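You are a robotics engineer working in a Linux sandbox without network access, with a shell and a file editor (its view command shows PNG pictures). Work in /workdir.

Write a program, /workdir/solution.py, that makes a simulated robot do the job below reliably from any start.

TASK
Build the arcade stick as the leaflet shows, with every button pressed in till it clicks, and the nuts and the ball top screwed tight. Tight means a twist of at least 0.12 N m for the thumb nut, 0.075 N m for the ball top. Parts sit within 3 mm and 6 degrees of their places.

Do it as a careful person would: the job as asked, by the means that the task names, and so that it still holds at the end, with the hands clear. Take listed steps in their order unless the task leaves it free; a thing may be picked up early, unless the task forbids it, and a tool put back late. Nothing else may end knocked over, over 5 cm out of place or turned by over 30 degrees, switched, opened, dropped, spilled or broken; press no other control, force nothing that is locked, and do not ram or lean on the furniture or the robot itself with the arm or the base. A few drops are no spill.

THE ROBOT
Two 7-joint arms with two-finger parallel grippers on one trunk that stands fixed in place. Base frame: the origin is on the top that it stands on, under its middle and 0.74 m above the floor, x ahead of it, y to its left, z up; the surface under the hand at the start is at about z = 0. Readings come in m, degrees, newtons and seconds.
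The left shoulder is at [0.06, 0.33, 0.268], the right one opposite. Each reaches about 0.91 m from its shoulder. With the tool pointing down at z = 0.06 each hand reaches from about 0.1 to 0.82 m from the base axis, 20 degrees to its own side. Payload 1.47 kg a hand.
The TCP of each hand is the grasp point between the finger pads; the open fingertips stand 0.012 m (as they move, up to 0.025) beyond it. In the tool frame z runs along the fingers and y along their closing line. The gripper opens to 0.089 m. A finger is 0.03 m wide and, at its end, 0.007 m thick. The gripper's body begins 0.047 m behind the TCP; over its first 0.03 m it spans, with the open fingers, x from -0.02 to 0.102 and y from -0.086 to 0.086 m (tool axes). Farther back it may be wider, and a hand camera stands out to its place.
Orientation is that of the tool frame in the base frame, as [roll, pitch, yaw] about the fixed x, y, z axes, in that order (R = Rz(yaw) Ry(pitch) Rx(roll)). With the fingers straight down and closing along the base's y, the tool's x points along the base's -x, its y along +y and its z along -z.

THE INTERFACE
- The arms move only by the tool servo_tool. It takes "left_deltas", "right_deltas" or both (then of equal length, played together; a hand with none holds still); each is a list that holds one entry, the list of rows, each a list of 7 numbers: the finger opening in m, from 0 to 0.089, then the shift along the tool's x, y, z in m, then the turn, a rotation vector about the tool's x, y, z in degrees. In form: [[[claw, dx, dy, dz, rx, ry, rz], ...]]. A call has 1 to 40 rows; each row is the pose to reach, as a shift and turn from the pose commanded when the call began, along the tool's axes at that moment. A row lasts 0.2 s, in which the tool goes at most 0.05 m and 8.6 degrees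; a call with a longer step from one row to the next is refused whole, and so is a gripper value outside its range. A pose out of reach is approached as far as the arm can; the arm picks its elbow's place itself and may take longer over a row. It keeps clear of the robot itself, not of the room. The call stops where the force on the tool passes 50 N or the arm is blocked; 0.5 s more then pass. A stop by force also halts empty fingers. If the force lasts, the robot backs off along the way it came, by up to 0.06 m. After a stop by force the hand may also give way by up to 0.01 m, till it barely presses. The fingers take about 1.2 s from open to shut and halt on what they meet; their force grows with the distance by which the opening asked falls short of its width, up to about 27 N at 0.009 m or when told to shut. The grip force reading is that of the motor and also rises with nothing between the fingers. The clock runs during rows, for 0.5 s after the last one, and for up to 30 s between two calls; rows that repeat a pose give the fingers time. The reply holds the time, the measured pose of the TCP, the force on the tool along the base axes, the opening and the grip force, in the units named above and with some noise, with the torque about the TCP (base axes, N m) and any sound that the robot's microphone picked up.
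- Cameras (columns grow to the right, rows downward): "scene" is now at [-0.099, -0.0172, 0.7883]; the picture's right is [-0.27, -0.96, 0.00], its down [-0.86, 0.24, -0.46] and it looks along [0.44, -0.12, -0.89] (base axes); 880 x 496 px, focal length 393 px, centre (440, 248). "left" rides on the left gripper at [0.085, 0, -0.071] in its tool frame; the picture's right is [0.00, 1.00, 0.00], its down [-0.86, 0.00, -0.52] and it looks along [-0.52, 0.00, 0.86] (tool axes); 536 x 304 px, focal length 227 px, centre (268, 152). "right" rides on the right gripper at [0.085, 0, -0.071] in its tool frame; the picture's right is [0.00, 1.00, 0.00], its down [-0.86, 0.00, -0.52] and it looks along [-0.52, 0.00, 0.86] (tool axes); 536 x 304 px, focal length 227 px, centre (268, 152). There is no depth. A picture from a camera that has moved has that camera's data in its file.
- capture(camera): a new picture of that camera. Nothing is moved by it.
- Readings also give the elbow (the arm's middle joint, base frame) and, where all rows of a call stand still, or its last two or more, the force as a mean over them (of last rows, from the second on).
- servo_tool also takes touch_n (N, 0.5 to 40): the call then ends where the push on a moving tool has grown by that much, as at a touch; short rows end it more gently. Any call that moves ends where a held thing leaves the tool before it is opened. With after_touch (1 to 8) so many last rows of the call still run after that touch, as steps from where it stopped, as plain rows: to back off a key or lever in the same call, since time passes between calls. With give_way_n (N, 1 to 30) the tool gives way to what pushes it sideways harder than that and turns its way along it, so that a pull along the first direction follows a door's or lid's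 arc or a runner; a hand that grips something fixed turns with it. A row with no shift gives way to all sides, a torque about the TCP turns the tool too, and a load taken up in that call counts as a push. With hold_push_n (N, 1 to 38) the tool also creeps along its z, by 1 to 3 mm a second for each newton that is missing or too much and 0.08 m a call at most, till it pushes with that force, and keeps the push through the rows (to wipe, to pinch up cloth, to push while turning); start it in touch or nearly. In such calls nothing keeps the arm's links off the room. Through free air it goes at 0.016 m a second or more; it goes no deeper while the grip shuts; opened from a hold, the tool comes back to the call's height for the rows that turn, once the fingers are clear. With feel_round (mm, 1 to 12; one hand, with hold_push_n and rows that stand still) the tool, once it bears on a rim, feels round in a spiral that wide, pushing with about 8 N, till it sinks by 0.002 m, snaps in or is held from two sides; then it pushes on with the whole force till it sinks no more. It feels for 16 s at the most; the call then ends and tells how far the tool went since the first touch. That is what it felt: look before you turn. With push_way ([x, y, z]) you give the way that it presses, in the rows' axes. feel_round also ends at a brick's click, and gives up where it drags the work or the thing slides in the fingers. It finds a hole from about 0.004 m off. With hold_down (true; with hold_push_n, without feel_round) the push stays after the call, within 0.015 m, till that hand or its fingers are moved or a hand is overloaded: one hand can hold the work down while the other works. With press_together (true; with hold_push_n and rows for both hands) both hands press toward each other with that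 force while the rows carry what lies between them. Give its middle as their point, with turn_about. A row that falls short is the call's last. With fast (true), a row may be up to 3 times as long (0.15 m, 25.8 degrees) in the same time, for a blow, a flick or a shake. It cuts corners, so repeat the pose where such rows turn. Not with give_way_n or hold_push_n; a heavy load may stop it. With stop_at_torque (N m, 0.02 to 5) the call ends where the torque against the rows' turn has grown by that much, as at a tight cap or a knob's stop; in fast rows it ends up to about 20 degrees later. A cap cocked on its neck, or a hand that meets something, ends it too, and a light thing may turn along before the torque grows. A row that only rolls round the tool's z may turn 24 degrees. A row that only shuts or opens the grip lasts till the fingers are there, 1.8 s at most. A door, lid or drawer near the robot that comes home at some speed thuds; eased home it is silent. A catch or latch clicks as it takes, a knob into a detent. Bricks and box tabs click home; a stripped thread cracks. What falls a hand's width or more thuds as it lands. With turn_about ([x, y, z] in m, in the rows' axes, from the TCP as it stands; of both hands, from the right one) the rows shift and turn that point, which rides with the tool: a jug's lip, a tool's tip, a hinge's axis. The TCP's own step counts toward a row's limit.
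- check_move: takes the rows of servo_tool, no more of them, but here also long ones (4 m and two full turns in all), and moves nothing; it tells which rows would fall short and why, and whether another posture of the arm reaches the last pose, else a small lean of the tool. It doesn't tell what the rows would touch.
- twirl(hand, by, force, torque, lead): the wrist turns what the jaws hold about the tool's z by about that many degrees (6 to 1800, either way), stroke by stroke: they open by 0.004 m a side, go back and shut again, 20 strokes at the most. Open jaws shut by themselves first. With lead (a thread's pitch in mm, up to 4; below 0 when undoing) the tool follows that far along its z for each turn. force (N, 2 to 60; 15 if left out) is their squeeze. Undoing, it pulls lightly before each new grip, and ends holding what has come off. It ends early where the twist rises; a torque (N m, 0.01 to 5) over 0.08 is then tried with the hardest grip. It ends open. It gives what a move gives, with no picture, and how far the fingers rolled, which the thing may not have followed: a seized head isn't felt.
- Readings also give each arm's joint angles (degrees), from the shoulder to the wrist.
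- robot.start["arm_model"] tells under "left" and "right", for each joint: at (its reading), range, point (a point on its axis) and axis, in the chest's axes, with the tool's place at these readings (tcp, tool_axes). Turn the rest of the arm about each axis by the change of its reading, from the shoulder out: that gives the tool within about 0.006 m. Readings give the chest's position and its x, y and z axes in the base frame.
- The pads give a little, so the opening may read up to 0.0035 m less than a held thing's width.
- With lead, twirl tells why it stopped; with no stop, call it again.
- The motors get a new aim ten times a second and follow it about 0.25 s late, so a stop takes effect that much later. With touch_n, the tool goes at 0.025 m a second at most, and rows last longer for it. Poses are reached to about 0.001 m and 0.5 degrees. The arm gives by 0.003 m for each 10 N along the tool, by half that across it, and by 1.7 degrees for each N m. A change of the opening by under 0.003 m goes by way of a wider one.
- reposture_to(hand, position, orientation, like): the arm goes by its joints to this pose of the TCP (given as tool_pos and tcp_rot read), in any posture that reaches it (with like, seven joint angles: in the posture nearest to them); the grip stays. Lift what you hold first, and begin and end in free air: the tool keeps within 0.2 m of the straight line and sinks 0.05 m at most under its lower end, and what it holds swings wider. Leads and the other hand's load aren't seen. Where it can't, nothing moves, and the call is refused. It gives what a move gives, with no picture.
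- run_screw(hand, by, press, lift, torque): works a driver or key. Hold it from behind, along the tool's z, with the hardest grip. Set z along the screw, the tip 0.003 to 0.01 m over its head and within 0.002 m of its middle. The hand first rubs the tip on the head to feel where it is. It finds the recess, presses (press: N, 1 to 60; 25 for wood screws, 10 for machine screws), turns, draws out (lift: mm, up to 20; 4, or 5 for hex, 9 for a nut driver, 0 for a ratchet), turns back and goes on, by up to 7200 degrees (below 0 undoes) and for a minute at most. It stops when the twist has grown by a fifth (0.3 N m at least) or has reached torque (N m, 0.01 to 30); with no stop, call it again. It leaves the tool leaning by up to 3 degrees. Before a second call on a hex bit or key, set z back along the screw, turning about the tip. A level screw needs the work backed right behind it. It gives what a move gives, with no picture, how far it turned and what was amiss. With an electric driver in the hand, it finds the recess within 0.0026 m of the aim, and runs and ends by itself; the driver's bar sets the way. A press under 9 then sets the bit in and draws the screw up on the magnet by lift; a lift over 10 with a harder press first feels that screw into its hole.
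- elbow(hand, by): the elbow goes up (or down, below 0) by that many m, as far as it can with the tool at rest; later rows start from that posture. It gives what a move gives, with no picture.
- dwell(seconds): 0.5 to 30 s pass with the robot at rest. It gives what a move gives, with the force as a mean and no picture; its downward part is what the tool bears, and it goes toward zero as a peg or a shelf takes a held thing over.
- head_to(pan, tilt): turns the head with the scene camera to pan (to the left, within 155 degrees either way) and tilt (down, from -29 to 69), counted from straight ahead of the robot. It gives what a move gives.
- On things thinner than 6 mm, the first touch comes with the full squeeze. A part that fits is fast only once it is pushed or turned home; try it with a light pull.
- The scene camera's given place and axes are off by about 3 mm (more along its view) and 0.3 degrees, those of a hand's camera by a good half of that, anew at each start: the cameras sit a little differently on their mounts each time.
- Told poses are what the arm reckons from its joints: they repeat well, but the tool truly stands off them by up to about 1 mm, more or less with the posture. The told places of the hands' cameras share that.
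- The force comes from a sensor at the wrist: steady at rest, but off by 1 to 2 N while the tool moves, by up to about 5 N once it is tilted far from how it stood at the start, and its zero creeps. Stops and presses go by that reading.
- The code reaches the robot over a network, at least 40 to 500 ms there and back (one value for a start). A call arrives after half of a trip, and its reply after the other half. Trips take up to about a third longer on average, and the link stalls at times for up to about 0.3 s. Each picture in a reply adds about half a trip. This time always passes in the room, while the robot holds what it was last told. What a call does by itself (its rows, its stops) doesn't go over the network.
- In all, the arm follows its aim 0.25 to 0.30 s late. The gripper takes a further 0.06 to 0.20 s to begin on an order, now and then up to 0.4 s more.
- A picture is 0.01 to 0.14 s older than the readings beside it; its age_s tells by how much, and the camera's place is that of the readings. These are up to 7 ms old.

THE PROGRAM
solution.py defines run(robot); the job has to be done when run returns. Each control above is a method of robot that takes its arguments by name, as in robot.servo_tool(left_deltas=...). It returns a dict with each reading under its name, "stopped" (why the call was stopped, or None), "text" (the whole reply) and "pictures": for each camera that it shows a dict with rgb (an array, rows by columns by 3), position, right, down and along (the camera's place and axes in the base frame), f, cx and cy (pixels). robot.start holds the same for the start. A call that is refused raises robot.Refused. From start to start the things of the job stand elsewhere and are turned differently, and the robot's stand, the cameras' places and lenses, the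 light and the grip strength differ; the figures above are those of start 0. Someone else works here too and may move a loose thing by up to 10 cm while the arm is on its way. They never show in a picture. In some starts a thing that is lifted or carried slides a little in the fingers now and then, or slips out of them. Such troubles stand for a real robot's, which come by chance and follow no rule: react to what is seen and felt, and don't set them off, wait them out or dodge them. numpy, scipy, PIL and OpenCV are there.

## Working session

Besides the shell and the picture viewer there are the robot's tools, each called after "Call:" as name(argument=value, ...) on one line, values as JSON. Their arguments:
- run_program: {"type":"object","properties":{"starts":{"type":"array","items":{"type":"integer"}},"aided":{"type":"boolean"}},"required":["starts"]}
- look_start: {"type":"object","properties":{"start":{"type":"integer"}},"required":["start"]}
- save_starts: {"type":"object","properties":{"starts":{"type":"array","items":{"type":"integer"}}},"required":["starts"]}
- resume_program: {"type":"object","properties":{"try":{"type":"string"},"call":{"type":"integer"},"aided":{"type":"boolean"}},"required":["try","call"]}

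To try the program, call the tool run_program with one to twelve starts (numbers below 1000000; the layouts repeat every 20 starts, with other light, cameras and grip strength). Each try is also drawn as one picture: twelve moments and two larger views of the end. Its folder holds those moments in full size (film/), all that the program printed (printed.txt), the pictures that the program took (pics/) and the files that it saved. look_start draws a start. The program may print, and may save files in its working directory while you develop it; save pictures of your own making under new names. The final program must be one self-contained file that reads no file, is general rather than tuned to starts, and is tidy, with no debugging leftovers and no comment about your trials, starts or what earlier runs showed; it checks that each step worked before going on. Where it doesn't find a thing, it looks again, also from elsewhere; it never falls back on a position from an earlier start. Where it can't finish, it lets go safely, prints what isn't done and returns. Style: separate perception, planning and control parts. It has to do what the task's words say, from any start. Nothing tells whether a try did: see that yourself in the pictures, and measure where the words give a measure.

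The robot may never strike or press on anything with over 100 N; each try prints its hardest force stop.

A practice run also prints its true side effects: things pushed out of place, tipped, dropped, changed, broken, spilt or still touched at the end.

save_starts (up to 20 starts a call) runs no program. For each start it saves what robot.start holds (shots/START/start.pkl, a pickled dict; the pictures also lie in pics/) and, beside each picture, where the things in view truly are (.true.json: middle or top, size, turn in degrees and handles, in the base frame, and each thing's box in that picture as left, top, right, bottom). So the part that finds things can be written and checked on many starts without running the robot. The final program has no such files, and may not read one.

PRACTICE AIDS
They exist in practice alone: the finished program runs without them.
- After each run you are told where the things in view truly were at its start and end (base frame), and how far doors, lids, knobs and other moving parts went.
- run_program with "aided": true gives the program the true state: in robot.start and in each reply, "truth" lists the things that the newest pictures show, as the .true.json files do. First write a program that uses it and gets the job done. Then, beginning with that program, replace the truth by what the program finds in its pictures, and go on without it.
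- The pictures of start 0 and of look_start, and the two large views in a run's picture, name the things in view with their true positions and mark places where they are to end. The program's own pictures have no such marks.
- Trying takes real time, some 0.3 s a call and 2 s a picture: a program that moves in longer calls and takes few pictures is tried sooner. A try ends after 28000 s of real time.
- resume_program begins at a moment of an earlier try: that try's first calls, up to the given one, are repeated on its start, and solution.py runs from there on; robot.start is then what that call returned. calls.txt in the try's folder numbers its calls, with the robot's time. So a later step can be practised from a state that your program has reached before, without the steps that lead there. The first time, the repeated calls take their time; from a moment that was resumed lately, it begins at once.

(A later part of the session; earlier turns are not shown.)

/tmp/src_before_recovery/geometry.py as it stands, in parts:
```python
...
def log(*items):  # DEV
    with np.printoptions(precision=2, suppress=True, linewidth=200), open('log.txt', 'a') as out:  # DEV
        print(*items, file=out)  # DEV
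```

Call:
run_program(starts=[88,89,90], aided=true)

```text
start 88: the program crashed; ended at 2700 s after 1505 calls; force stops 0; side effects: none; picture: runs/036_start88/film.png
truly, at the start (base frame, m): encoder board middle [0.482, 0.117, 0.006], turned -80.0 degrees; lever unit middle [0.436, -0.165, 0.042], turned 156.0 degrees; control panel middle [0.293, 0.029, 0.014], turned 4.0 degrees; shaft sleeve middle [0.497, 0.051, 0.019], turned 23.0 degrees; dust washer middle [0.447, 0.031, 0.011], turned 87.0 degrees; thumb nut middle [0.418, -0.417, 0.008], turned 175.0 degrees; thumb nut middle [0.343, -0.345, 0.008], turned 143.0 degrees; thumb nut middle [0.232, -0.533, 0.008], turned 56.0 degrees; thumb nut middle [0.098, -0.167, 0.008], turned -118.0 degrees; orange button middle [0.488, -0.235, 0.014], turned -15.0 degrees; orange button middle [0.382, -0.277, 0.014], turned 148.0 degrees; teal button middle [0.245, -0.429, 0.014], turned 79.0 degrees; teal button middle [0.339, -0.402, 0.014], turned -69.0 degrees; teal button middle [0.38, -0.484, 0.014], turned 93.0 degrees; white button middle [0.092, -0.111, 0.014], turned -176.0 degrees; white button middle [0.307, -0.552, 0.014], turned 71.0 degrees
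truly, at the end (base frame, m): encoder board middle [0.508, 0.12, 0.006], turned -89.0 degrees; lever unit middle [0.436, -0.166, 0.042], turned 168.0 degrees; control panel middle [0.266, -0.18, 0.05], turned -90.0 degrees; shaft sleeve middle [0.497, 0.051, 0.019], turned 23.0 degrees; dust washer middle [0.447, 0.031, 0.011], turned 87.0 degrees; thumb nut middle [0.327, -0.278, 0.064], turned 177.0 degrees; thumb nut middle [0.455, -0.292, 0.009], turned -180.0 degrees; thumb nut middle [0.202, -0.082, 0.064], turned -66.0 degrees; thumb nut middle [0.201, -0.278, 0.064], turned -36.0 degrees; orange button middle [0.233, -0.258, 0.045], turned -101.0 degrees; orange button middle [0.237, -0.22, 0.045], turned -65.0 degrees; orange button middle [0.23, -0.182, 0.045], turned -153.0 degrees; teal button middle [0.271, -0.258, 0.045], turned 124.0 degrees; teal button middle [0.268, -0.182, 0.045], turned -139.0 degrees; teal button middle [0.275, -0.22, 0.045], turned -163.0 degrees; white button middle [0.425, -0.12, 0.014], turned -49.0 degrees
trouble: a step makes no headway 233
gave up lever unit a step makes no headway
trouble: no encoder board is to be seen within reach 300
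trouble: no encoder board is to be seen within reach 338
trouble: no encoder board is to be seen within reach 376
trouble: a step makes no headway 411
gave up encoder board a step makes no headway
trouble: the thumb nut could not be taken 651
gave up thumb nut the thumb nut could not be taken
Traceback (most recent call last):
  File "solution.py", line 2411, in run
    try: job.persist(job.mount,kind,seat)
         ~~~~~~~~~~~^^^^^^^^^^^^^^^^^^^^^
  File "solution.py", line 2210, in persist
    return step(*arguments)
  File "solution.py", line 2341, in mount
    self.fetch(kind)
    ~~~~~~~~~~^^^^^^
  File "solution.py", line 2327, in fetch
    elif self.worker.take(part, site, manner):
         ~~~~~~~~~~~~~~~~^^^^^^^^^^^^^^^^^^^^
  File "solution.py", line 1944, in take
    part = self.scene.confirm(self.picture(), part)
                              ~~~~~~~~~~~~^^
  File "solution.py", line 1803, in picture
    self.link.call('dwell', seconds=0.5)
    ~~~~~~~~~~~~~~^^^^^^^^^^^^^^^^^^^^^^
  File "solution.py", line 1736, in call
    if self.reply['time'] > TIME_CAP: raise SystemError('time cap')  # DEV
                                      ^^^^^^^^^^^^^^^^^^^^^^^^^^^^^
SystemError: time cap

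start 89: the program crashed; ended at 2703 s after 1449 calls; force stops 0; side effects: none; picture: runs/036_start89/film.png
truly, at the start (base frame, m): encoder board middle [0.461, -0.346, 0.006], turned 27.0 degrees; lever unit middle [0.425, -0.252, 0.042], turned -92.0 degrees; control panel middle [0.224, -0.119, 0.014], turned -26.0 degrees; shaft sleeve middle [0.382, -0.464, 0.019], turned -45.0 degrees; dust washer middle [0.409, -0.178, 0.011], turned 75.0 degrees; thumb nut middle [0.146, -0.51, 0.008], turned 32.0 degrees; thumb nut middle [0.367, -0.28, 0.008], turned 110.0 degrees; thumb nut middle [0.474, -0.637, 0.008], turned -52.0 degrees; thumb nut middle [0.385, -0.367, 0.008], turned 12.0 degrees; orange button middle [0.316, -0.525, 0.014], turned 98.0 degrees; orange button middle [0.237, -0.56, 0.014], turned -172.0 degrees; orange button middle [0.258, -0.639, 0.014], turned 171.0 degrees; teal button middle [0.07, -0.6, 0.014], turned 111.0 degrees; teal button middle [0.398, -0.631, 0.014], turned -46.0 degrees; teal button middle [0.054, -0.509, 0.014], turned 150.0 degrees; white button middle [0.41, -0.723, 0.014], turned -100.0 degrees
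truly, at the end (base frame, m): encoder board middle [0.295, -0.419, 0.019], turned -90.0 degrees; lever unit middle [0.259, -0.321, 0.05], turned 90.0 degrees; control panel middle [0.265, -0.378, 0.05], turned -90.0 degrees; shaft sleeve middle [0.258, -0.32, 0.061], turned 176.0 degrees; dust washer middle [0.404, -0.282, 0.001], turned -157.0 degrees; thumb nut middle [0.328, -0.477, 0.064], turned 137.0 degrees; thumb nut middle [0.202, -0.477, 0.064], turned -66.0 degrees; thumb nut middle [0.327, -0.281, 0.064], turned -170.0 degrees; thumb nut middle [0.201, -0.281, 0.064], turned -175.0 degrees; orange button middle [0.233, -0.457, 0.045], turned 85.0 degrees; orange button middle [0.229, -0.381, 0.045], turned 98.0 degrees; orange button middle [0.237, -0.419, 0.045], turned 146.0 degrees; teal button middle [0.271, -0.456, 0.045], turned -12.0 degrees; teal button middle [0.267, -0.38, 0.045], turned 154.0 degrees; teal button middle [0.275, -0.418, 0.045], turned -74.0 degrees; white button middle [0.315, -0.37, 0.045], turned -125.0 degrees
trouble: no thumb nut is to be seen within reach 590
Traceback (most recent call last):
  File "solution.py", line 2411, in run
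    try: job.persist(job.mount,kind,seat)
         ~~~~~~~~~~~^^^^^^^^^^^^^^^^^^^^^
  File "solution.py", line 2210, in persist
    return step(*arguments)
  File "solution.py", line 2341, in mount
    self.fetch(kind)
    ~~~~~~~~~~^^^^^^
  File "solution.py", line 2324, in fetch
    part, site, manner = self.go_for(kind, reluctance)
                         ~~~~~~~~~~~^^^^^^^^^^^^^^^^^^
  File "solution.py", line 2304, in go_for
    self.seek_lost(kind)
    ~~~~~~~~~~~~~~^^^^^^
  File "solution.py", line 2296, in seek_lost
    if self.examine(picture, kind):
       ~~~~~~~~~~~~^^^^^^^^^^^^^^^
  File "solution.py", line 2286, in examine
    if self.scene.identify(self.worker.pictures_round(place, 0.19 + kind.reach), kind, place):
                           ~~~~~~~~~~~~~~~~~~~~~~~~~~^^^^^^^^^^^^^^^^^^^^^^^^^^
  File "solution.py", line 1821, in pictures_round
    self.travel(*plan)
    ~~~~~~~~~~~^^^^^^^
  File "solution.py", line 1858, in travel
    self.go_by_joints(q, site.hover if q is route[-1] else None)
    ~~~~~~~~~~~~~~~~~^^^^^^^^^^^^^^^^^^^^^^^^^^^^^^^^^^^^^^^^^^^
  File "solution.py", line 1865, in go_by_joints
    stopped = self.arm.reposture(q, pose)
  File "solution.py", line 1716, in reposture
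    reply = self.call('reposture_to', position=pose.p.tolist(), like=q.tolist(),
  File "solution.py", line 1675, in call
    reply = self.link.call(name, hand=self.side, **arguments)
  File "solution.py", line 1736, in call
    if self.reply['time'] > TIME_CAP: raise SystemError('time cap')  # DEV
                                      ^^^^^^^^^^^^^^^^^^^^^^^^^^^^^
SystemError: time cap

start 90: the program crashed; ended at 2700 s after 1632 calls; force stops 0; side effects: none; picture: runs/036_start90/film.png
truly, at the start (base frame, m): encoder board middle [0.445, -0.415, 0.006], turned -108.0 degrees; lever unit middle [0.489, -0.321, 0.042], turned -91.0 degrees; control panel middle [0.225, -0.163, 0.014], turned -3.0 degrees; shaft sleeve middle [0.509, -0.237, 0.019], turned 3.0 degrees; dust washer middle [0.494, -0.165, 0.011], turned 99.0 degrees; thumb nut middle [0.479, -0.712, 0.008], turned -152.0 degrees; thumb nut middle [0.373, -0.421, 0.008], turned 155.0 degrees; thumb nut middle [0.299, -0.666, 0.008], turned -104.0 degrees; thumb nut middle [0.392, -0.677, 0.008], turned 81.0 degrees; orange button middle [0.476, -0.612, 0.014], turned -32.0 degrees; orange button middle [0.41, -0.558, 0.014], turned 43.0 degrees; orange button middle [0.38, -0.499, 0.014], turned 166.0 degrees; teal button middle [0.057, -0.574, 0.014], turned -101.0 degrees; teal button middle [0.399, -0.75, 0.014], turned 55.0 degrees; teal button middle [0.179, -0.633, 0.014], turned -38.0 degrees; white button middle [0.157, -0.538, 0.014], turned -139.0 degrees
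truly, at the end (base frame, m): encoder board middle [0.296, -0.421, 0.019], turned -90.0 degrees; lever unit middle [0.488, -0.36, 0.026], turned 75.0 degrees; control panel middle [0.266, -0.381, 0.05], turned -90.0 degrees; shaft sleeve middle [0.26, -0.323, 0.027], turned 138.0 degrees; dust washer middle [0.465, -0.134, 0.001], turned -95.0 degrees; thumb nut middle [0.328, -0.478, 0.064], turned 160.0 degrees; thumb nut middle [0.328, -0.282, 0.064], turned -52.0 degrees; thumb nut middle [0.202, -0.282, 0.064], turned 83.0 degrees; white button middle [0.143, -0.571, 0.013], turned 160.0 degrees; white button middle [0.316, -0.406, 0.045], turned 131.0 degrees; washer stand middle [0.494, -0.165, 0.008], turned 99.0 degrees; red scrap tray middle [0.44, 0.065, 0.011], turned -90.0 degrees; home computer leaflet middle [0.639, 0.055, 0.133], turned -90.0 degrees; panel rest middle [0.225, -0.164, 0.006], turned -3.0 degrees; black thumb nut middle [0.313, 0.106, 0.052], turned -90.0 degrees; system chip middle [0.263, 0.054, 0.017], turned -90.0 degrees
trouble: a step makes no headway 238
gave up lever unit a step makes no headway
trouble: a step makes no headway 595
gave up thumb nut a step makes no headway
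trouble: a step makes no headway 1137
gave up white button a step makes no headway
trouble: a step makes no headway 1349
gave up white button a step makes no headway
trouble: the shaft sleeve is not in its seat 1395
trouble: a step makes no headway 1551
gave up shaft sleeve a step makes no headway
Traceback (most recent call last):
  File "solution.py", line 2411, in run
    try: job.persist(job.mount,kind,seat)
         ~~~~~~~~~~~^^^^^^^^^^^^^^^^^^^^^
  File "solution.py", line 2210, in persist
    return step(*arguments)
  File "solution.py", line 2341, in mount
    self.fetch(kind)
    ~~~~~~~~~~^^^^^^
  File "solution.py", line 2324, in fetch
    part, site, manner = self.go_for(kind, reluctance)
                         ~~~~~~~~~~~^^^^^^^^^^^^^^^^^^
  File "solution.py", line 2304, in go_for
    self.seek_lost(kind)
    ~~~~~~~~~~~~~~^^^^^^
  File "solution.py", line 2296, in seek_lost
    if self.examine(picture, kind):
       ~~~~~~~~~~~~^^^^^^^^^^^^^^^
  File "solution.py", line 2286, in examine
    if self.scene.identify(self.worker.pictures_round(place, 0.19 + kind.reach), kind, place):
                           ~~~~~~~~~~~~~~~~~~~~~~~~~~^^^^^^^^^^^^^^^^^^^^^^^^^^
  File "solution.py", line 1822, in pictures_round
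    pictures.append(self.picture())
                    ~~~~~~~~~~~~^^
  File "solution.py", line 1803, in picture
    self.link.call('dwell', seconds=0.5)
    ~~~~~~~~~~~~~~^^^^^^^^^^^^^^^^^^^^^^
  File "solution.py", line 1736, in call
    if self.reply['time'] > TIME_CAP: raise SystemError('time cap')  # DEV
                                      ^^^^^^^^^^^^^^^^^^^^^^^^^^^^^
SystemError: time cap
```

```bash
cd /workdir
cat > tools/story.sh <<'E'
#!/bin/bash
# story.sh RUN from-line count : log without picture lines
awk -v a=$2 'NR>=a' /workdir/runs/$1/log.txt | grep -vE "^  picture|   case |held0|stopped in row [0-9]+ touch" | sed -E 's/np.float64\(([^)]*)\)/\1/g; s/  +/ /g' | cut -c1-${W:-150} | head -${3:-40}
E
chmod +x tools/story.sh; for r in 036_start88 036_start89 036_start90; do echo $r; grep -n -E "^STEP" runs/$r/log.txt | sed -E 's/\[.*\]|\(.*\)//' | awk '{t=$NF; if (NR>1) printf "%s%s:%d  ", ln, name, t-pt; pt=t; split($1,a,":"); ln="L"a[1]" "; name=$2} END{print ln name}'; done; tools/story.sh 036_start88 20 34
```

```text
036_start88
L22 lever:367  L108 encoder:337  L179 panel:89  L210 thumb:355  L333 thumb:28  L348 thumb:151  L397 thumb:85  L429 teal:132  L476 teal:31  L492 teal:31  L508 orange:56  L531 orange:195  L594 orange:37  L611 white:341  L701 white:90  L733 white
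036_start89
L22 lever:266  L92 encoder:83  L123 panel:96  L153 thumb:94  L187 thumb:88  L219 thumb:357  L337 thumb:250  L418 teal:163  L465 teal:88  L497 teal:37  L513 orange:41  L530 orange:224  L597 orange:35  L613 white:92  L644 white:103  L677 white:159  L725 shaft:148  L773 dust
036_start90
L24 lever:331  L110 encoder:75  L141 panel:86  L172 thumb:71  L205 thumb:26  L221 thumb:335  L326 thumb:115  L367 teal:125  L415 teal:29  L431 teal:79  L463 orange:36  L480 orange:106  L519 orange:29  L535 white:343  L641 white:28  L657 white:346  L763 shaft:330  L866 dust
 dust washer 1 [(447, 31, 0.87)]
 ball top 1 [(458, -39, 0.95)]
STEP lever unit [-58 -6] 36 62.6
 approach lever unit [ 435.25 -165.61 0. ] 0 0.8 0.052 0.014
 seen [ 435.97 -165.64 0. ] -0.1 1.02 TRUE [436, -165, 42] yaw 156.0 tilt 0 z [0.0, 0.083]
 grip 0.0522 [ 0.73 -0.36 0.23]
DROPPED lever unit [ 436.24 -165.89 96.9 ] 13
TROUBLE the lever unit slipped out of the fingers 49
SEEK lever unit [ 435.41 -165.43] 50
 strays lever unit [(382, 27, 60, 134, 0.47, 1.0), (381, -9, 1, 6, 0.39, 1.0), (382, 28, 60, 134, 0.51, 1.0), (343, -244, 90, 176, 0.61, 0.54), (343, 
 identify lever unit [376.92 37.25 59.61] axis [ 0.72 0.06 -0.69] 133.7 0.22 0.85
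 identify lever unit [369.01 0.95 82.56] axis [-0.02 0.07 -1. ] 175.6 0.24 1.0
 strays lever unit [(392, 10, 60, 134, 0.52, 0.6), (392, 10, 61, 134, 0.52, 0.6), (392, 10, 61, 134, 0.51, 0.6)]
 identify lever unit [389.64 40.02 82.22] axis [ 0.01 -0. -1. ] 179.2 0.3 0.99
 strays lever unit [(249, -36, 84, 171, 0.38, 1.0), (242, -106, 68, 131, 0.39, 1.0), (200, -117, 23, 39, 0.41, 0.52)]
 identify lever unit [256.36 -48.82 35.96] axis [ 0.01 -1. 0.01] 89.6 0.3 1.0
 identify lever unit [280.93 -67.79 29.58] axis [-0.06 0.99 0.1 ] 84.3 0.34 1.0
 strays lever unit [(419, 262, 26, 88, 0.42, 1.0), (419, 262, 25, 88, 0.41, 1.0), (426, 228, 66, 137, 0.42, 1.0), (185, -159, 67, 134, 0.38, 0.71), (1
 identify lever unit [475.32 267.08 58.99] axis [-0.7 -0. -0.71] 135.4 0.26 1.0
 identify lever unit [451.24 252.5 82.27] axis [ 0.05 -0.12 -0.99] 172.3 0.26 1.0
 strays lever unit [(355, 27, 59, 135, 0.38, 1.0), (323, -35, 83, 178, 0.48, 1.0), (307, -111, 69, 136, 0.45, 0.99), (306, -93, 35, 92, 0.44, 1.0), (3
 identify lever unit [313.78 -21.13 83.81] axis [ 0.05 0.09 -0.99] 174.2 0.25 1.0
 identify lever unit [283.55 -27.03 91.52] axis [ 0.08 0.1 -0.99] 172.5 0.33 0.96
 strays lever unit [(442, -163, -1, 2, 0.76, 0.61), (249, -266, 81, 176, 0.47, 1.0), (318, -272, 90, 175, 0.5, 1.0), (311, -214, 73, 139, 0.53, 1.0), 
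 identify lever unit [ 327.23 -171.16 115.34] axis [-0.06 -0.05 -1. ] 175.8 0.22 0.97
 identify lever unit [ 316.51 -214.76 88.66] axis [-0. 0.04 -1. ] 177.6 0.24 0.98
 strays lever unit [(288, -327, 28, 89, 0.45, 0.88), (229, -269, 83, 165, 0.48, 1.0), (233, -175, 35, 90, 0.38, 0.83), (223, -160, 27, 45, 0.39, 1.0)]
 identify lever unit [ 206.79 -261.21 66.22] axis [ 0.73 -0.01 -0.69] 133.4 0.27 1.0
 identify lever unit [ 325.92 -299.76 24.73] axis [-0.01 1. -0. ] 90.1 0.27 0.94
 strays lever unit [(323, -22, 60, 138, 0.37, 0.45), (211, -44, 83, 175, 0.42, 1.0), (233, -71, 69, 136, 0.38, 0.98), (308, -269, 8, 1, 0.4, 0.63), (2
 identify lever unit [254.59 -12.28 25.01] axis [ 0.06 -1. 0.06] 86.4 0.33 1.0
 identify lever unit [272.06 -67.14 31.57] axis [-0.05 1. 0.03] 88.1 0.33 1.0
TROUBLE a step makes no headway 233
GAVE UP lever unit a step makes no headway
```

```bash
cd /workdir && W=135 tools/story.sh 036_start88 108 12; echo ...;  W=135 tools/story.sh 036_start88 210 34; echo; echo 88 white; W=135 tools/story.sh 036_start88 611 36
```

```text
STEP encoder board [40 30] 233 429.9
 approach encoder board [480.82 115.83 0. ] 0 2.6 0.04 0.014
 seen [480.94 116.61 0. ] -0.0 1.03 TRUE [482, 117, 6] yaw -80.0 tilt 0 z [0.0, 0.011]
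 grip 0.04 [ 0.26 -0.41 0.11]
DROPPED encoder board [480.68 116.42 118.82] 10
TROUBLE the encoder board slipped out of the fingers 246
SEEK encoder board [480.76 117.35] 247
 strays encoder board [(507, 119, 0, 4, 0.88, 1.0), (507, 119, 1, 4, 0.88, 1.0), (313, -88, 19, 179, 0.53, 0.66), (313, -88, 19, 179, 0
 identify encoder board [507.44 119.2 -0.03] axis [0.01 0. 1. ] 0.6 0.74 1.0
 TRUE [508, 120, 6] yaw -89.0 tilt 0 z [0.0, 0.011]
 no grasp encoder board [507.44 119.2 0. ]
TROUBLE no encoder board is to be seen within reach 300
...
STEP thumb nut [-98 63] 460 856.7
 approach thumb nut [ 342.92 -345.63 0. ] 0 0.9 0.0195 0.014
 seen [ 342.48 -345.7 0. ] 0.0 1.1 TRUE [343, -345, 8] yaw 143.0 tilt 0 z [0.0, 0.016]
 grip 0.0196 [-0.58 0.5 0.4 ]
DROPPED thumb nut [ 341.76 -345.59 83.15] 2
TROUBLE the thumb nut slipped out of the fingers 473
SEEK thumb nut [ 342.14 -346.06] 474
 strays thumb nut [(376, -360, -1, 0, 0.93, 1.0)]
 identify thumb nut [ 375.63 -360.4 16.16] axis [ 0. -0.01 -1. ] 179.6 0.67 1.0
 TRUE [376, -360, 8] yaw -2.0 tilt 180 z [0.0, 0.016]
 approach thumb nut [ 375.63 -360.4 16.16] leaning 36 28.8 0.0195 0.014
 fallen seen [ 0.21 -0.46 0. ] 0.84 1.0
 seen [ 375.84 -360.86 16.16] 0.0 2.0 TRUE [376, -360, 8] yaw -2.0 tilt 180 z [0.0, 0.016]
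 grip 0.0185 [-0.56 0.25 0.36]
 set down [ 454.84 -299.94 19.16] 89 54 fall 9.3
SEEK thumb nut [ 454.84 -299.94] 503
 strays thumb nut [(454, -300, 10, 87, 0.74, 1.0)]
 identify thumb nut [ 454.81 -300.34 10.09] axis [-0.01 1. -0.02] 91.4 0.65 1.0
 TRUE [455, -292, 9] yaw -180.0 tilt 90 z [-0.004, 0.022]
 approach thumb nut [ 454.81 -300.34 10.09] leaning 36 11.2 0.0195 0.014
 fallen seen [0.07 0.63 0. ] 0.9 1.0
 seen [ 454.88 -299.71 10.09] -0.8 2.0 TRUE [455, -292, 9] yaw -180.0 tilt 90 z [-0.004, 0.022]
 sink short [0.82 2.59 6.55]
SEEK thumb nut [ 454.88 -299.71] 524
 strays thumb nut [(454, -301, 11, 88, 0.78, 1.0)]
 identify thumb nut [ 455.22 -300.48 10.05] axis [-0.01 1. -0.03] 91.9 0.62 1.0
 TRUE [455, -292, 9] yaw -180.0 tilt 90 z [-0.004, 0.022]
 approach thumb nut [ 455.22 -300.48 10.05] leaning 36 11.5 0.0195 0.014
 fallen seen [-0.16 0.23 0. ] 0.9 1.0
 seen [ 455.06 -300.25 10.05] -0.2 2.0 TRUE [455, -292, 9] yaw -180.0 tilt 90 z [-0.004, 0.022]
 sink short [0.18 2.03 6.83]
SEEK thumb nut [ 455.06 -300.25] 545
 strays thumb nut [(457, -292, 18, 136, 0.53, 1.0)]
 identify thumb nut [ 454.42 -300.34 10.15] axis [ 0.05 1. -0.01] 90.3 0.64 1.0

88 white
STEP white button [-8 50] 1118 1962.3
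 approach white button [ 176.85 -419.77 0. ] leaning 20 5.4 0.0268 0.014
 seen [ 177.39 -419.09 0. ] 0.0 0.97 TRUE [92, -111, 14] yaw -176.0 tilt 0 z [0.0, 0.029]
 grip 0.0266 [ 0.28 -0.07 -0.19]
DROPPED white button [ 187.9 -429.81 124.6 ] 12
TROUBLE the white button slipped out of the fingers 1135
SEEK white button [ 188.09 -428.7 ] 1136
 strays white button [(331, -180, -1, 4, 0.46, 1.0), (331, -179, -1, 4, 0.46, 1.0), (347, -151, 13, 93, 0.42, 1.0), (347, -190, 12, 88,
 identify white button [ 318.41 -193.65 65.57] axis [-0.09 -1. -0.01] 90.6 0.27 0.91
 identify white button [ 307.71 -218.36 76.46] axis [ 0.32 0.69 -0.65] 130.8 0.26 0.82
 strays white button [(263, -379, 15, 92, 0.51, 1.0), (213, -185, 13, 89, 0.38, 0.59), (319, -211, 0, 2, 0.5, 0.82), (213, -185, 13, 89
 identify white button [ 274.11 -381.61 11.49] axis [-0.83 -0.54 0.17] 80.4 0.65 1.0
 TRUE [263, -388, 13] yaw -60.0 tilt 84 z [-0.003, 0.029]
 approach white button [ 274.11 -381.61 11.49] leaning 20 19.4 0.0268 0.014
 fallen seen [0.57 0.12 0. ] 0.68 1.0
 seen [ 274.68 -381.49 11.49] -2.2 2.0 TRUE [263, -388, 13] yaw -60.0 tilt 84 z [-0.003, 0.029]
 grip 0.0266 [0.3 0.22 0.38]
 set down [ 306.23 -435.6 11.53] 81 20 fall 0.6
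SEEK white button [ 306.23 -435.6 ] 1189
 strays white button [(196, -115, 7, 47, 0.6, 0.78), (419, -163, 8, 45, 0.5, 0.4), (198, -167, 9, 47, 0.65, 0.67), (198, -166, 10, 47, 
 identify white button [ 228.53 -195.81 49.89] axis [ 0.03 -0. 1. ] 1.6 0.14 0.23
 identify white button [ 215.37 -115.81 13.03] axis [-1. -0.05 -0.01] 90.5 0.29 0.81
 strays white button [(320, -253, 64, 85, 0.41, 0.47), (320, -253, 64, 86, 0.4, 0.47), (320, -253, 64, 85, 0.4, 0.48)]
 identify white button [ 327.42 -293.3 63.97] axis [0.01 0.99 0.13] 82.5 0.25 0.54
 strays white button [(329, -186, 0, 4, 0.53, 1.0), (298, -432, 26, 135, 0.61, 0.69), (302, -256, 53, 2, 0.36, 1.0), (224, -223, 62, 87
 identify white button [ 304.83 -434.32 11.6 ] axis [-0.86 -0.5 0.14] 81.9 0.62 1.0
 TRUE [293, -441, 13] yaw -60.0 tilt 84 z [-0.003, 0.028]
 approach white button [ 304.83 -434.32 11.6 ] leaning 36 13.6 0.0268 0.014
 fallen seen [-0.43 0.04 0. ] 0.52 1.0
 seen [ 304.4 -434.28 11.6 ] 0.2 2.0 TRUE [293, -441, 13] yaw -60.0 tilt 84 z [-0.003, 0.028]
 grip 0.0266 [-0.09 -0.47 -0.41]
 set down [ 424.81 -435.84 1.8 ] 0 46 fall 1.8
SEEK white button [ 424.81 -435.84] 1259
 strays white button [(414, -130, 12, 87, 0.46, 1.0), (424, -437, 1, 0, 0.87, 1.0), (414, -130, 12, 87, 0.48, 1.0), (414, -130, 12, 87,
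 identify white button [ 424.42 -437.74 0.87] axis [-0.01 0.06 1. ] 3.4 0.59 1.0
 TRUE [425, -437, 14] yaw -22.0 tilt 0 z [0.0, 0.029]
```

```bash
cd /workdir && f() { W=125 tools/story.sh $1 $2 400 | awk 'NR>1&&/^STEP/{exit} {print}' | grep -vE "^ (seen|fallen seen|hover|held|left|sits|press|grip)|^ #" | head -$3; echo; }; f 036_start89 22 22; f 036_start89 219 30; f 036_start89 337 16; f 036_start89 773 22
```

```text
STEP lever unit [-58 -6] 35 64.2
 approach lever unit [ 426.22 -249.46 0. ] 0 2.1 0.052 0.014
DROPPED lever unit [ 425.34 -250.89 118.17] 11
TROUBLE the lever unit slipped out of the fingers 48
SEEK lever unit [ 425.78 -250.98] 49
 strays lever unit [(434, 2, 83, 177, 0.42, 0.66), (318, -419, 93, 179, 0.49, 0.76), (318, -418, 93, 178, 0.53, 0.75), (323, 
 identify lever unit [ 313.5 -376.5 31.54] axis [ 1. -0. 0.04] 87.7 0.22 0.92
 identify lever unit [ 318.23 -397.92 110.21] axis [ 0.03 0.1 -0.99] 174.2 0.2 0.96
 strays lever unit [(439, -22, 18, 46, 0.43, 0.34), (439, -22, 18, 46, 0.43, 0.34), (439, -22, 18, 46, 0.43, 0.34)]
 identify lever unit [475.76 29.89 60.91] axis [-0.72 0.02 -0.69] 133.5 0.27 1.0
 strays lever unit [(408, 37, 61, 137, 0.38, 1.0), (298, -439, 35, 92, 0.42, 0.78), (361, -307, 70, 136, 0.41, 0.89)]
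 identify lever unit [471.12 80.39 62.69] axis [-0.68 0. -0.73] 137.2 0.36 1.0
 identify lever unit [ 350.69 -323.8 63.21] axis [ 0.65 0. -0.76] 139.5 0.29 0.86
 strays lever unit [(428, 32, 65, 138, 0.45, 1.0), (421, 63, 26, 89, 0.43, 1.0), (428, 32, 65, 138, 0.45, 1.0), (183, -351, 6
 identify lever unit [473.66 75.88 63. ] axis [-0.7 0. -0.71] 135.3 0.28 1.0
 identify lever unit [433.79 37.62 83.82] axis [-0.04 0.03 -1. ] 177.0 0.26 0.98
 strays lever unit [(398, -273, 0, 1, 0.75, 0.92), (398, -273, 0, 1, 0.75, 0.92), (319, -320, 92, 178, 0.71, 0.58), (306, -31
 identify lever unit [ 397.31 -273.41 -0.48] axis [-0.01 -0. 1. ] 0.4 0.69 0.91
 TRUE [397, -274, 42] yaw -145.0 tilt 0 z [0.0, 0.083]
 approach lever unit [ 397.31 -273.41 0. ] 0 2.1 0.052 0.014

STEP thumb nut [ 98 -63] 369 693.6
 approach thumb nut [ 360.03 -283.93 0. ] 0 6.9 0.0195 0.014
 sink short [0.64 1.1 8.6 ]
SEEK thumb nut [ 358.76 -284.8 ] 376
 strays thumb nut [(358, -284, 0, 2, 0.82, 1.0), (363, -312, 8, 85, 0.57, 1.0)]
 identify thumb nut [ 358.86 -283.93 -0.04] axis [ 0. -0.04 1. ] 2.2 0.74 1.0
 TRUE [359, -285, 8] yaw 123.0 tilt 0 z [0.0, 0.016]
 approach thumb nut [ 358.86 -283.93 0. ] 0 7.6 0.0195 0.014
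 sink short [0.62 0.63 8.8 ]
SEEK thumb nut [ 358.78 -284.83] 397
 strays thumb nut [(358, -284, 0, 2, 0.82, 1.0), (362, -309, 11, 88, 0.52, 1.0)]
 identify thumb nut [ 359. -283.98 -0.24] axis [ 0.01 -0.03 1. ] 1.5 0.73 1.0
 TRUE [359, -285, 8] yaw 123.0 tilt 0 z [0.0, 0.016]
 approach thumb nut [ 359. -283.98 0. ] 0 7.5 0.0195 0.014
 sink short [ 0.06 -0.12 9. ]
SEEK thumb nut [ 358.74 -284.58] 418
 strays thumb nut [(359, -284, 1, 1, 0.8, 1.0), (363, -317, 6, 44, 0.53, 1.0)]
 identify thumb nut [ 359.26 -284.17 -0.27] axis [-0.02 -0.01 1. ] 1.4 0.74 1.0
 TRUE [359, -285, 8] yaw 123.0 tilt 0 z [0.0, 0.016]
 approach thumb nut [ 359.26 -284.17 0. ] 0 7.4 0.0195 0.014
 sink short [0.22 0.2 8.2 ]
SEEK thumb nut [ 358.78 -284.5 ] 439
 strays thumb nut [(358, -284, 0, 2, 0.82, 1.0), (363, -313, 9, 88, 0.59, 1.0)]
 identify thumb nut [ 358.86 -283.87 -0.05] axis [-0. -0.03 1. ] 1.9 0.75 1.0
 TRUE [359, -285, 8] yaw 123.0 tilt 0 z [0.0, 0.016]
 approach thumb nut [ 358.86 -283.87 0. ] 0 7.4 0.0195 0.014
 sink short [1.17 0.22 6.6 ]
SEEK thumb nut [ 359.13 -284.92] 460
 strays thumb nut [(358, -284, 0, 2, 0.82, 1.0), (364, -317, 11, 88, 0.52, 1.0)]
 identify thumb nut [ 359.2 -283.76 -0.46] axis [-0.01 -0.04 1. ] 2.3 0.75 1.0

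STEP thumb nut [-98 -63] 553 1051.2
 strays thumb nut [(362, -324, 6, 44, 0.57, 1.0)]
 strays thumb nut [(361, -332, 10, 88, 0.46, 1.0)]
 strays thumb nut [(369, -316, 3, 46, 0.53, 1.0)]
 strays thumb nut [(385, -319, 18, 133, 0.51, 0.37)]
 strays thumb nut []
 strays thumb nut []
 strays thumb nut [(366, -325, 14, 177, 0.51, 1.0)]
 strays thumb nut [(372, -329, 5, 44, 0.52, 0.83)]
 strays thumb nut [(372, -327, 5, 45, 0.58, 0.69)]
 strays thumb nut []
 strays thumb nut []
 strays thumb nut []
TROUBLE no thumb nut is to be seen within reach 590
 strays thumb nut [(359, -308, 5, 51, 0.51, 1.0), (460, 200, 5, 46, 0.53, 0.64)]
 identify thumb nut [ 358.15 -325.74 9.49] axis [ 0.94 0.33 -0.06] 93.3 0.47 1.0

STEP dust washer [-58 -6] 1282 2396.7
 approach dust washer [ 408.96 -177.37 10. ] 0 1.6 0.0375 0.014
DROPPED dust washer [ 408.33 -177.65 91.34] 7
TROUBLE the dust washer slipped out of the fingers 1295
SEEK dust washer [ 408.29 -176.61] 1296
 strays dust washer []
 strays dust washer [(352, 68, 15, 43, 0.58, 0.84)]
 identify dust washer [329.72 46.36 42.01] axis [ 0.85 -0. 0.52] 58.5 0.3 1.0
 strays dust washer [(325, 4, 14, 43, 0.63, 1.0), (271, -331, 65, 48, 0.66, 0.58)]
 identify dust washer [339.41 31.38 14.27] axis [-0.78 0.03 0.63] 50.9 0.32 1.0
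 identify dust washer [ 255.34 -334.25 66.4 ] axis [-0.3 -0.63 0.72] 44.0 0.42 0.69
 strays dust washer [(368, -167, 11, 36, 0.78, 1.0)]
 identify dust washer [ 369.48 -168.1 -1.06] axis [ 0.01 -0.03 1. ] 1.6 0.84 1.0
 TRUE [369, -167, 1] yaw 59.0 tilt 180 z [0.0, 0.003]
 approach dust washer [ 369.48 -168.1 0. ] 0 1.7 0.0375 0.014
 dab [0. 0. 0.] 24.9 [ 1.62 -0.35] TRUE [259, -320, 81] yaw 58.0 tilt 180 z [0.08, 0.083]
TROUBLE the dust washer slipped out of the fingers 1368
SEEK dust washer [ 258.72 -319.56] 1372
 strays dust washer [(323, -5, 13, 46, 0.77, 1.0), (217, -10, 13, 46, 0.82, 1.0), (259, -319, 71, 43, 0.83, 0.67), (259, -319
 identify dust washer [249.56 6.93 16.78] axis [-0.02 -0.79 0.61] 52.2 0.3 1.0
 identify dust washer [ 259.3 -318.87 76.97] axis [0.45 0.55 0.71] 45.0 0.73 0.67
 TRUE [259, -319, 78] yaw 54.0 tilt 136 z [0.064, 0.093]
```

```bash
cd /workdir && f() { W=125 tools/story.sh $1 $2 400 | awk 'NR>1&&/^STEP/{exit} {print}' | grep -vE "^ (seen|fallen seen|hover|held|left|sits|press|grip)|^ #" | head -$3; echo; }; f 036_start90 24 14; f 036_start90 221 22; f 036_start90 535 20; f 036_start90 657 12;  f 036_start90 866 12
```

```text
STEP lever unit [-58 -6] 42 72.6
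 approach lever unit [ 489.66 -321.5 0. ] 0 2.4 0.052 0.014
DROPPED lever unit [ 490.5 -321.7 98.58] 3
TROUBLE the lever unit slipped out of the fingers 55
SEEK lever unit [ 490.48 -320.71] 56
 strays lever unit [(341, -171, 83, 177, 0.51, 0.53), (341, -171, 83, 177, 0.51, 0.53), (466, 14, 17, 45, 0.4, 0.31), (354, -
 identify lever unit [ 314.65 -166.39 0.63] axis [ 0.01 -0.01 1. ] 1.0 0.24 1.0
 identify lever unit [ 350.86 -433.98 63.99] axis [ 0.7 -0.01 -0.72] 135.8 0.24 0.85
 strays lever unit [(504, -328, 82, 178, 0.46, 0.44)]
 identify lever unit [ 564.45 -341.95 27.4 ] axis [-1. 0. 0.04] 87.5 0.25 1.0
 strays lever unit [(422, 1, 60, 135, 0.56, 0.83), (423, 0, 60, 134, 0.48, 0.82), (422, 1, 60, 133, 0.57, 0.82), (208, -305, 
 identify lever unit [478.5 8.54 116.39] axis [ 0.01 -0.01 -1. ] 179.1 0.27 0.98
 identify lever unit [ 221.05 -213.47 88.21] axis [-0.05 0.03 -1. ] 176.5 0.25 1.0
 strays lever unit [(428, 31, 65, 137, 0.42, 1.0), (428, 31, 65, 137, 0.42, 1.0), (428, 30, 65, 136, 0.4, 1.0), (187, -418, 2

STEP thumb nut [ 98 -63] 403 662.9
 approach thumb nut [ 299.56 -666.18 0. ] 0 1.4 0.0195 0.014
DROPPED thumb nut [ 299.36 -666.82 93.11] 6
TROUBLE the thumb nut slipped out of the fingers 416
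SEEK thumb nut [ 299.95 -666.15] 417
 strays thumb nut [(355, -665, -2, 1, 0.82, 1.0), (355, -665, -2, 2, 0.8, 1.0)]
 identify thumb nut [ 354.84 -665.06 15.93] axis [-0. -0. -1.] 179.7 0.68 1.0
 TRUE [354, -664, 8] yaw 72.0 tilt 180 z [0.0, 0.016]
 approach thumb nut [ 354.84 -665.06 15.93] leaning 53 32.0 0.0195 0.014
 set down [ 305.28 -584.53 16.26] 90 37 fall 6.4
SEEK thumb nut [ 305.28 -584.53] 448
 strays thumb nut [(324, -675, 6, 47, 0.89, 1.0), (306, -578, 9, 87, 0.56, 1.0)]
 identify thumb nut [ 323.31 -676.95 4.85] axis [-0.01 0.84 0.54] 57.3 0.82 1.0
 TRUE [323, -669, 9] yaw 15.0 tilt 57 z [-0.006, 0.025]
 approach thumb nut [ 323.31 -676.95 4.85] leaning 0 5.8 0.0195 0.014
 set down [ 304.22 -645.88 4.75] 57 0 fall -1.0
SEEK thumb nut [ 304.22 -645.88] 479
 strays thumb nut [(304, -645, 5, 48, 0.83, 1.0)]
 identify thumb nut [ 304.38 -645.3 4.53] axis [-0.01 0.83 0.56] 55.8 0.8 1.0
 TRUE [304, -638, 9] yaw 13.0 tilt 57 z [-0.006, 0.025]
 approach thumb nut [ 304.38 -645.3 4.53] leaning 0 4.9 0.0195 0.014
 set down [ 304.87 -630.28 4.86] 56 0 fall -0.7

STEP white button [-8 50] 949 1519.6
 approach white button [ 157.46 -538.16 0. ] 0 1.8 0.0268 0.014
DROPPED white button [ 156.73 -538.51 120.29] 5
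TROUBLE the white button slipped out of the fingers 962
SEEK white button [ 157.62 -538.41] 963
 strays white button [(320, -283, 8, 49, 0.39, 0.74), (143, -524, 14, 87, 0.72, 0.72), (-12, -354, 6, 48, 0.44, 0.9), (325, -
 identify white button [ 142.23 -524.07 11.32] axis [-0.63 0.77 0.12] 83.2 0.75 1.0
 TRUE [133, -512, 13] yaw -141.0 tilt 84 z [-0.002, 0.028]
 approach white button [ 142.23 -524.07 11.32] leaning 20 20.4 0.029 0.014
 set down [ 140.16 -586.04 11.47] 83 20 fall 0.4
SEEK white button [ 140.16 -586.04] 992
 strays white button [(138, -588, 18, 89, 0.59, 1.0), (-13, -323, 7, 50, 0.4, 0.68), (-22, -323, 6, 41, 0.38, 0.83), (190, -3
 identify white button [ 137.55 -587.09 11.21] axis [-0.21 0.97 0.12] 83.3 0.72 1.0
 TRUE [134, -573, 13] yaw -170.0 tilt 84 z [-0.006, 0.032]
 approach white button [ 137.55 -587.09 11.21] leaning 0 17.6 0.0268 0.014
 set down [ 140.57 -585.81 10.91] 83 0 fall -0.2
SEEK white button [ 140.57 -585.81] 1021
 strays white button [(138, -587, 18, 81, 0.63, 1.0), (-18, -324, 7, 47, 0.43, 0.84), (284, -294, 13, 91, 0.48, 0.91), (245, 
 identify white button [ 138.05 -586.34 11.55] axis [-0.22 0.97 0.09] 84.6 0.73 1.0
 TRUE [134, -572, 13] yaw -170.0 tilt 84 z [-0.008, 0.033]

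STEP white button [58 50] 1161 1891.6
 approach white button [ 235.7 -576.45 0. ] 0 0.7 0.0268 0.014
DROPPED white button [ 235.25 -576.12 101.4 ] 1
TROUBLE the white button slipped out of the fingers 1174
SEEK white button [ 235.53 -576.41] 1175
 strays white button [(252, -635, 14, 81, 0.68, 1.0), (142, -585, 17, 82, 0.62, 1.0), (326, -423, 0, 2, 0.55, 1.0), (228, -42
 identify white button [ 252.69 -635.28 11.52] axis [-0.2 -0.98 0.08] 85.2 0.63 1.0
 TRUE [249, -649, 13] yaw 174.0 tilt 84 z [-0.008, 0.033]
 approach white button [ 252.69 -635.28 11.52] leaning 0 18.2 0.0268 0.014
 set down [ 245.24 -645.41 11.52] 85 0 fall -0.0
SEEK white button [ 245.24 -645.41] 1204
 strays white button [(246, -645, 18, 91, 0.59, 1.0), (225, -376, 14, 89, 0.4, 0.63), (225, -374, 13, 89, 0.41, 0.63), (336, 

STEP dust washer [-58 -6] 1551 2568.6
 approach dust washer [ 494.56 -165.1 10. ] 0 1.6 0.0375 0.014
DROPPED dust washer [ 494.42 -164.88 122.75] 6
TROUBLE the dust washer slipped out of the fingers 1564
SEEK dust washer [ 494.37 -164.96] 1565
 strays dust washer []
 strays dust washer [(491, 86, 13, 55, 0.57, 0.85)]
 identify dust washer [502.01 82.21 27.48] axis [-0.81 -0.04 0.59] 54.0 0.28 1.0
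 strays dust washer [(315, 19, 15, 51, 0.58, 1.0)]
 identify dust washer [317.82 9.86 14.75] axis [ 0. -0.81 0.58] 54.4 0.4 1.0
 strays dust washer [(459, -143, -2, 1, 0.95, 1.0), (215, -369, 64, 58, 0.69, 1.0)]
 identify dust washer [ 458.41 -143.13 -0.23] axis [ 0.01 -0.02 1. ] 0.9 0.91 1.0
```

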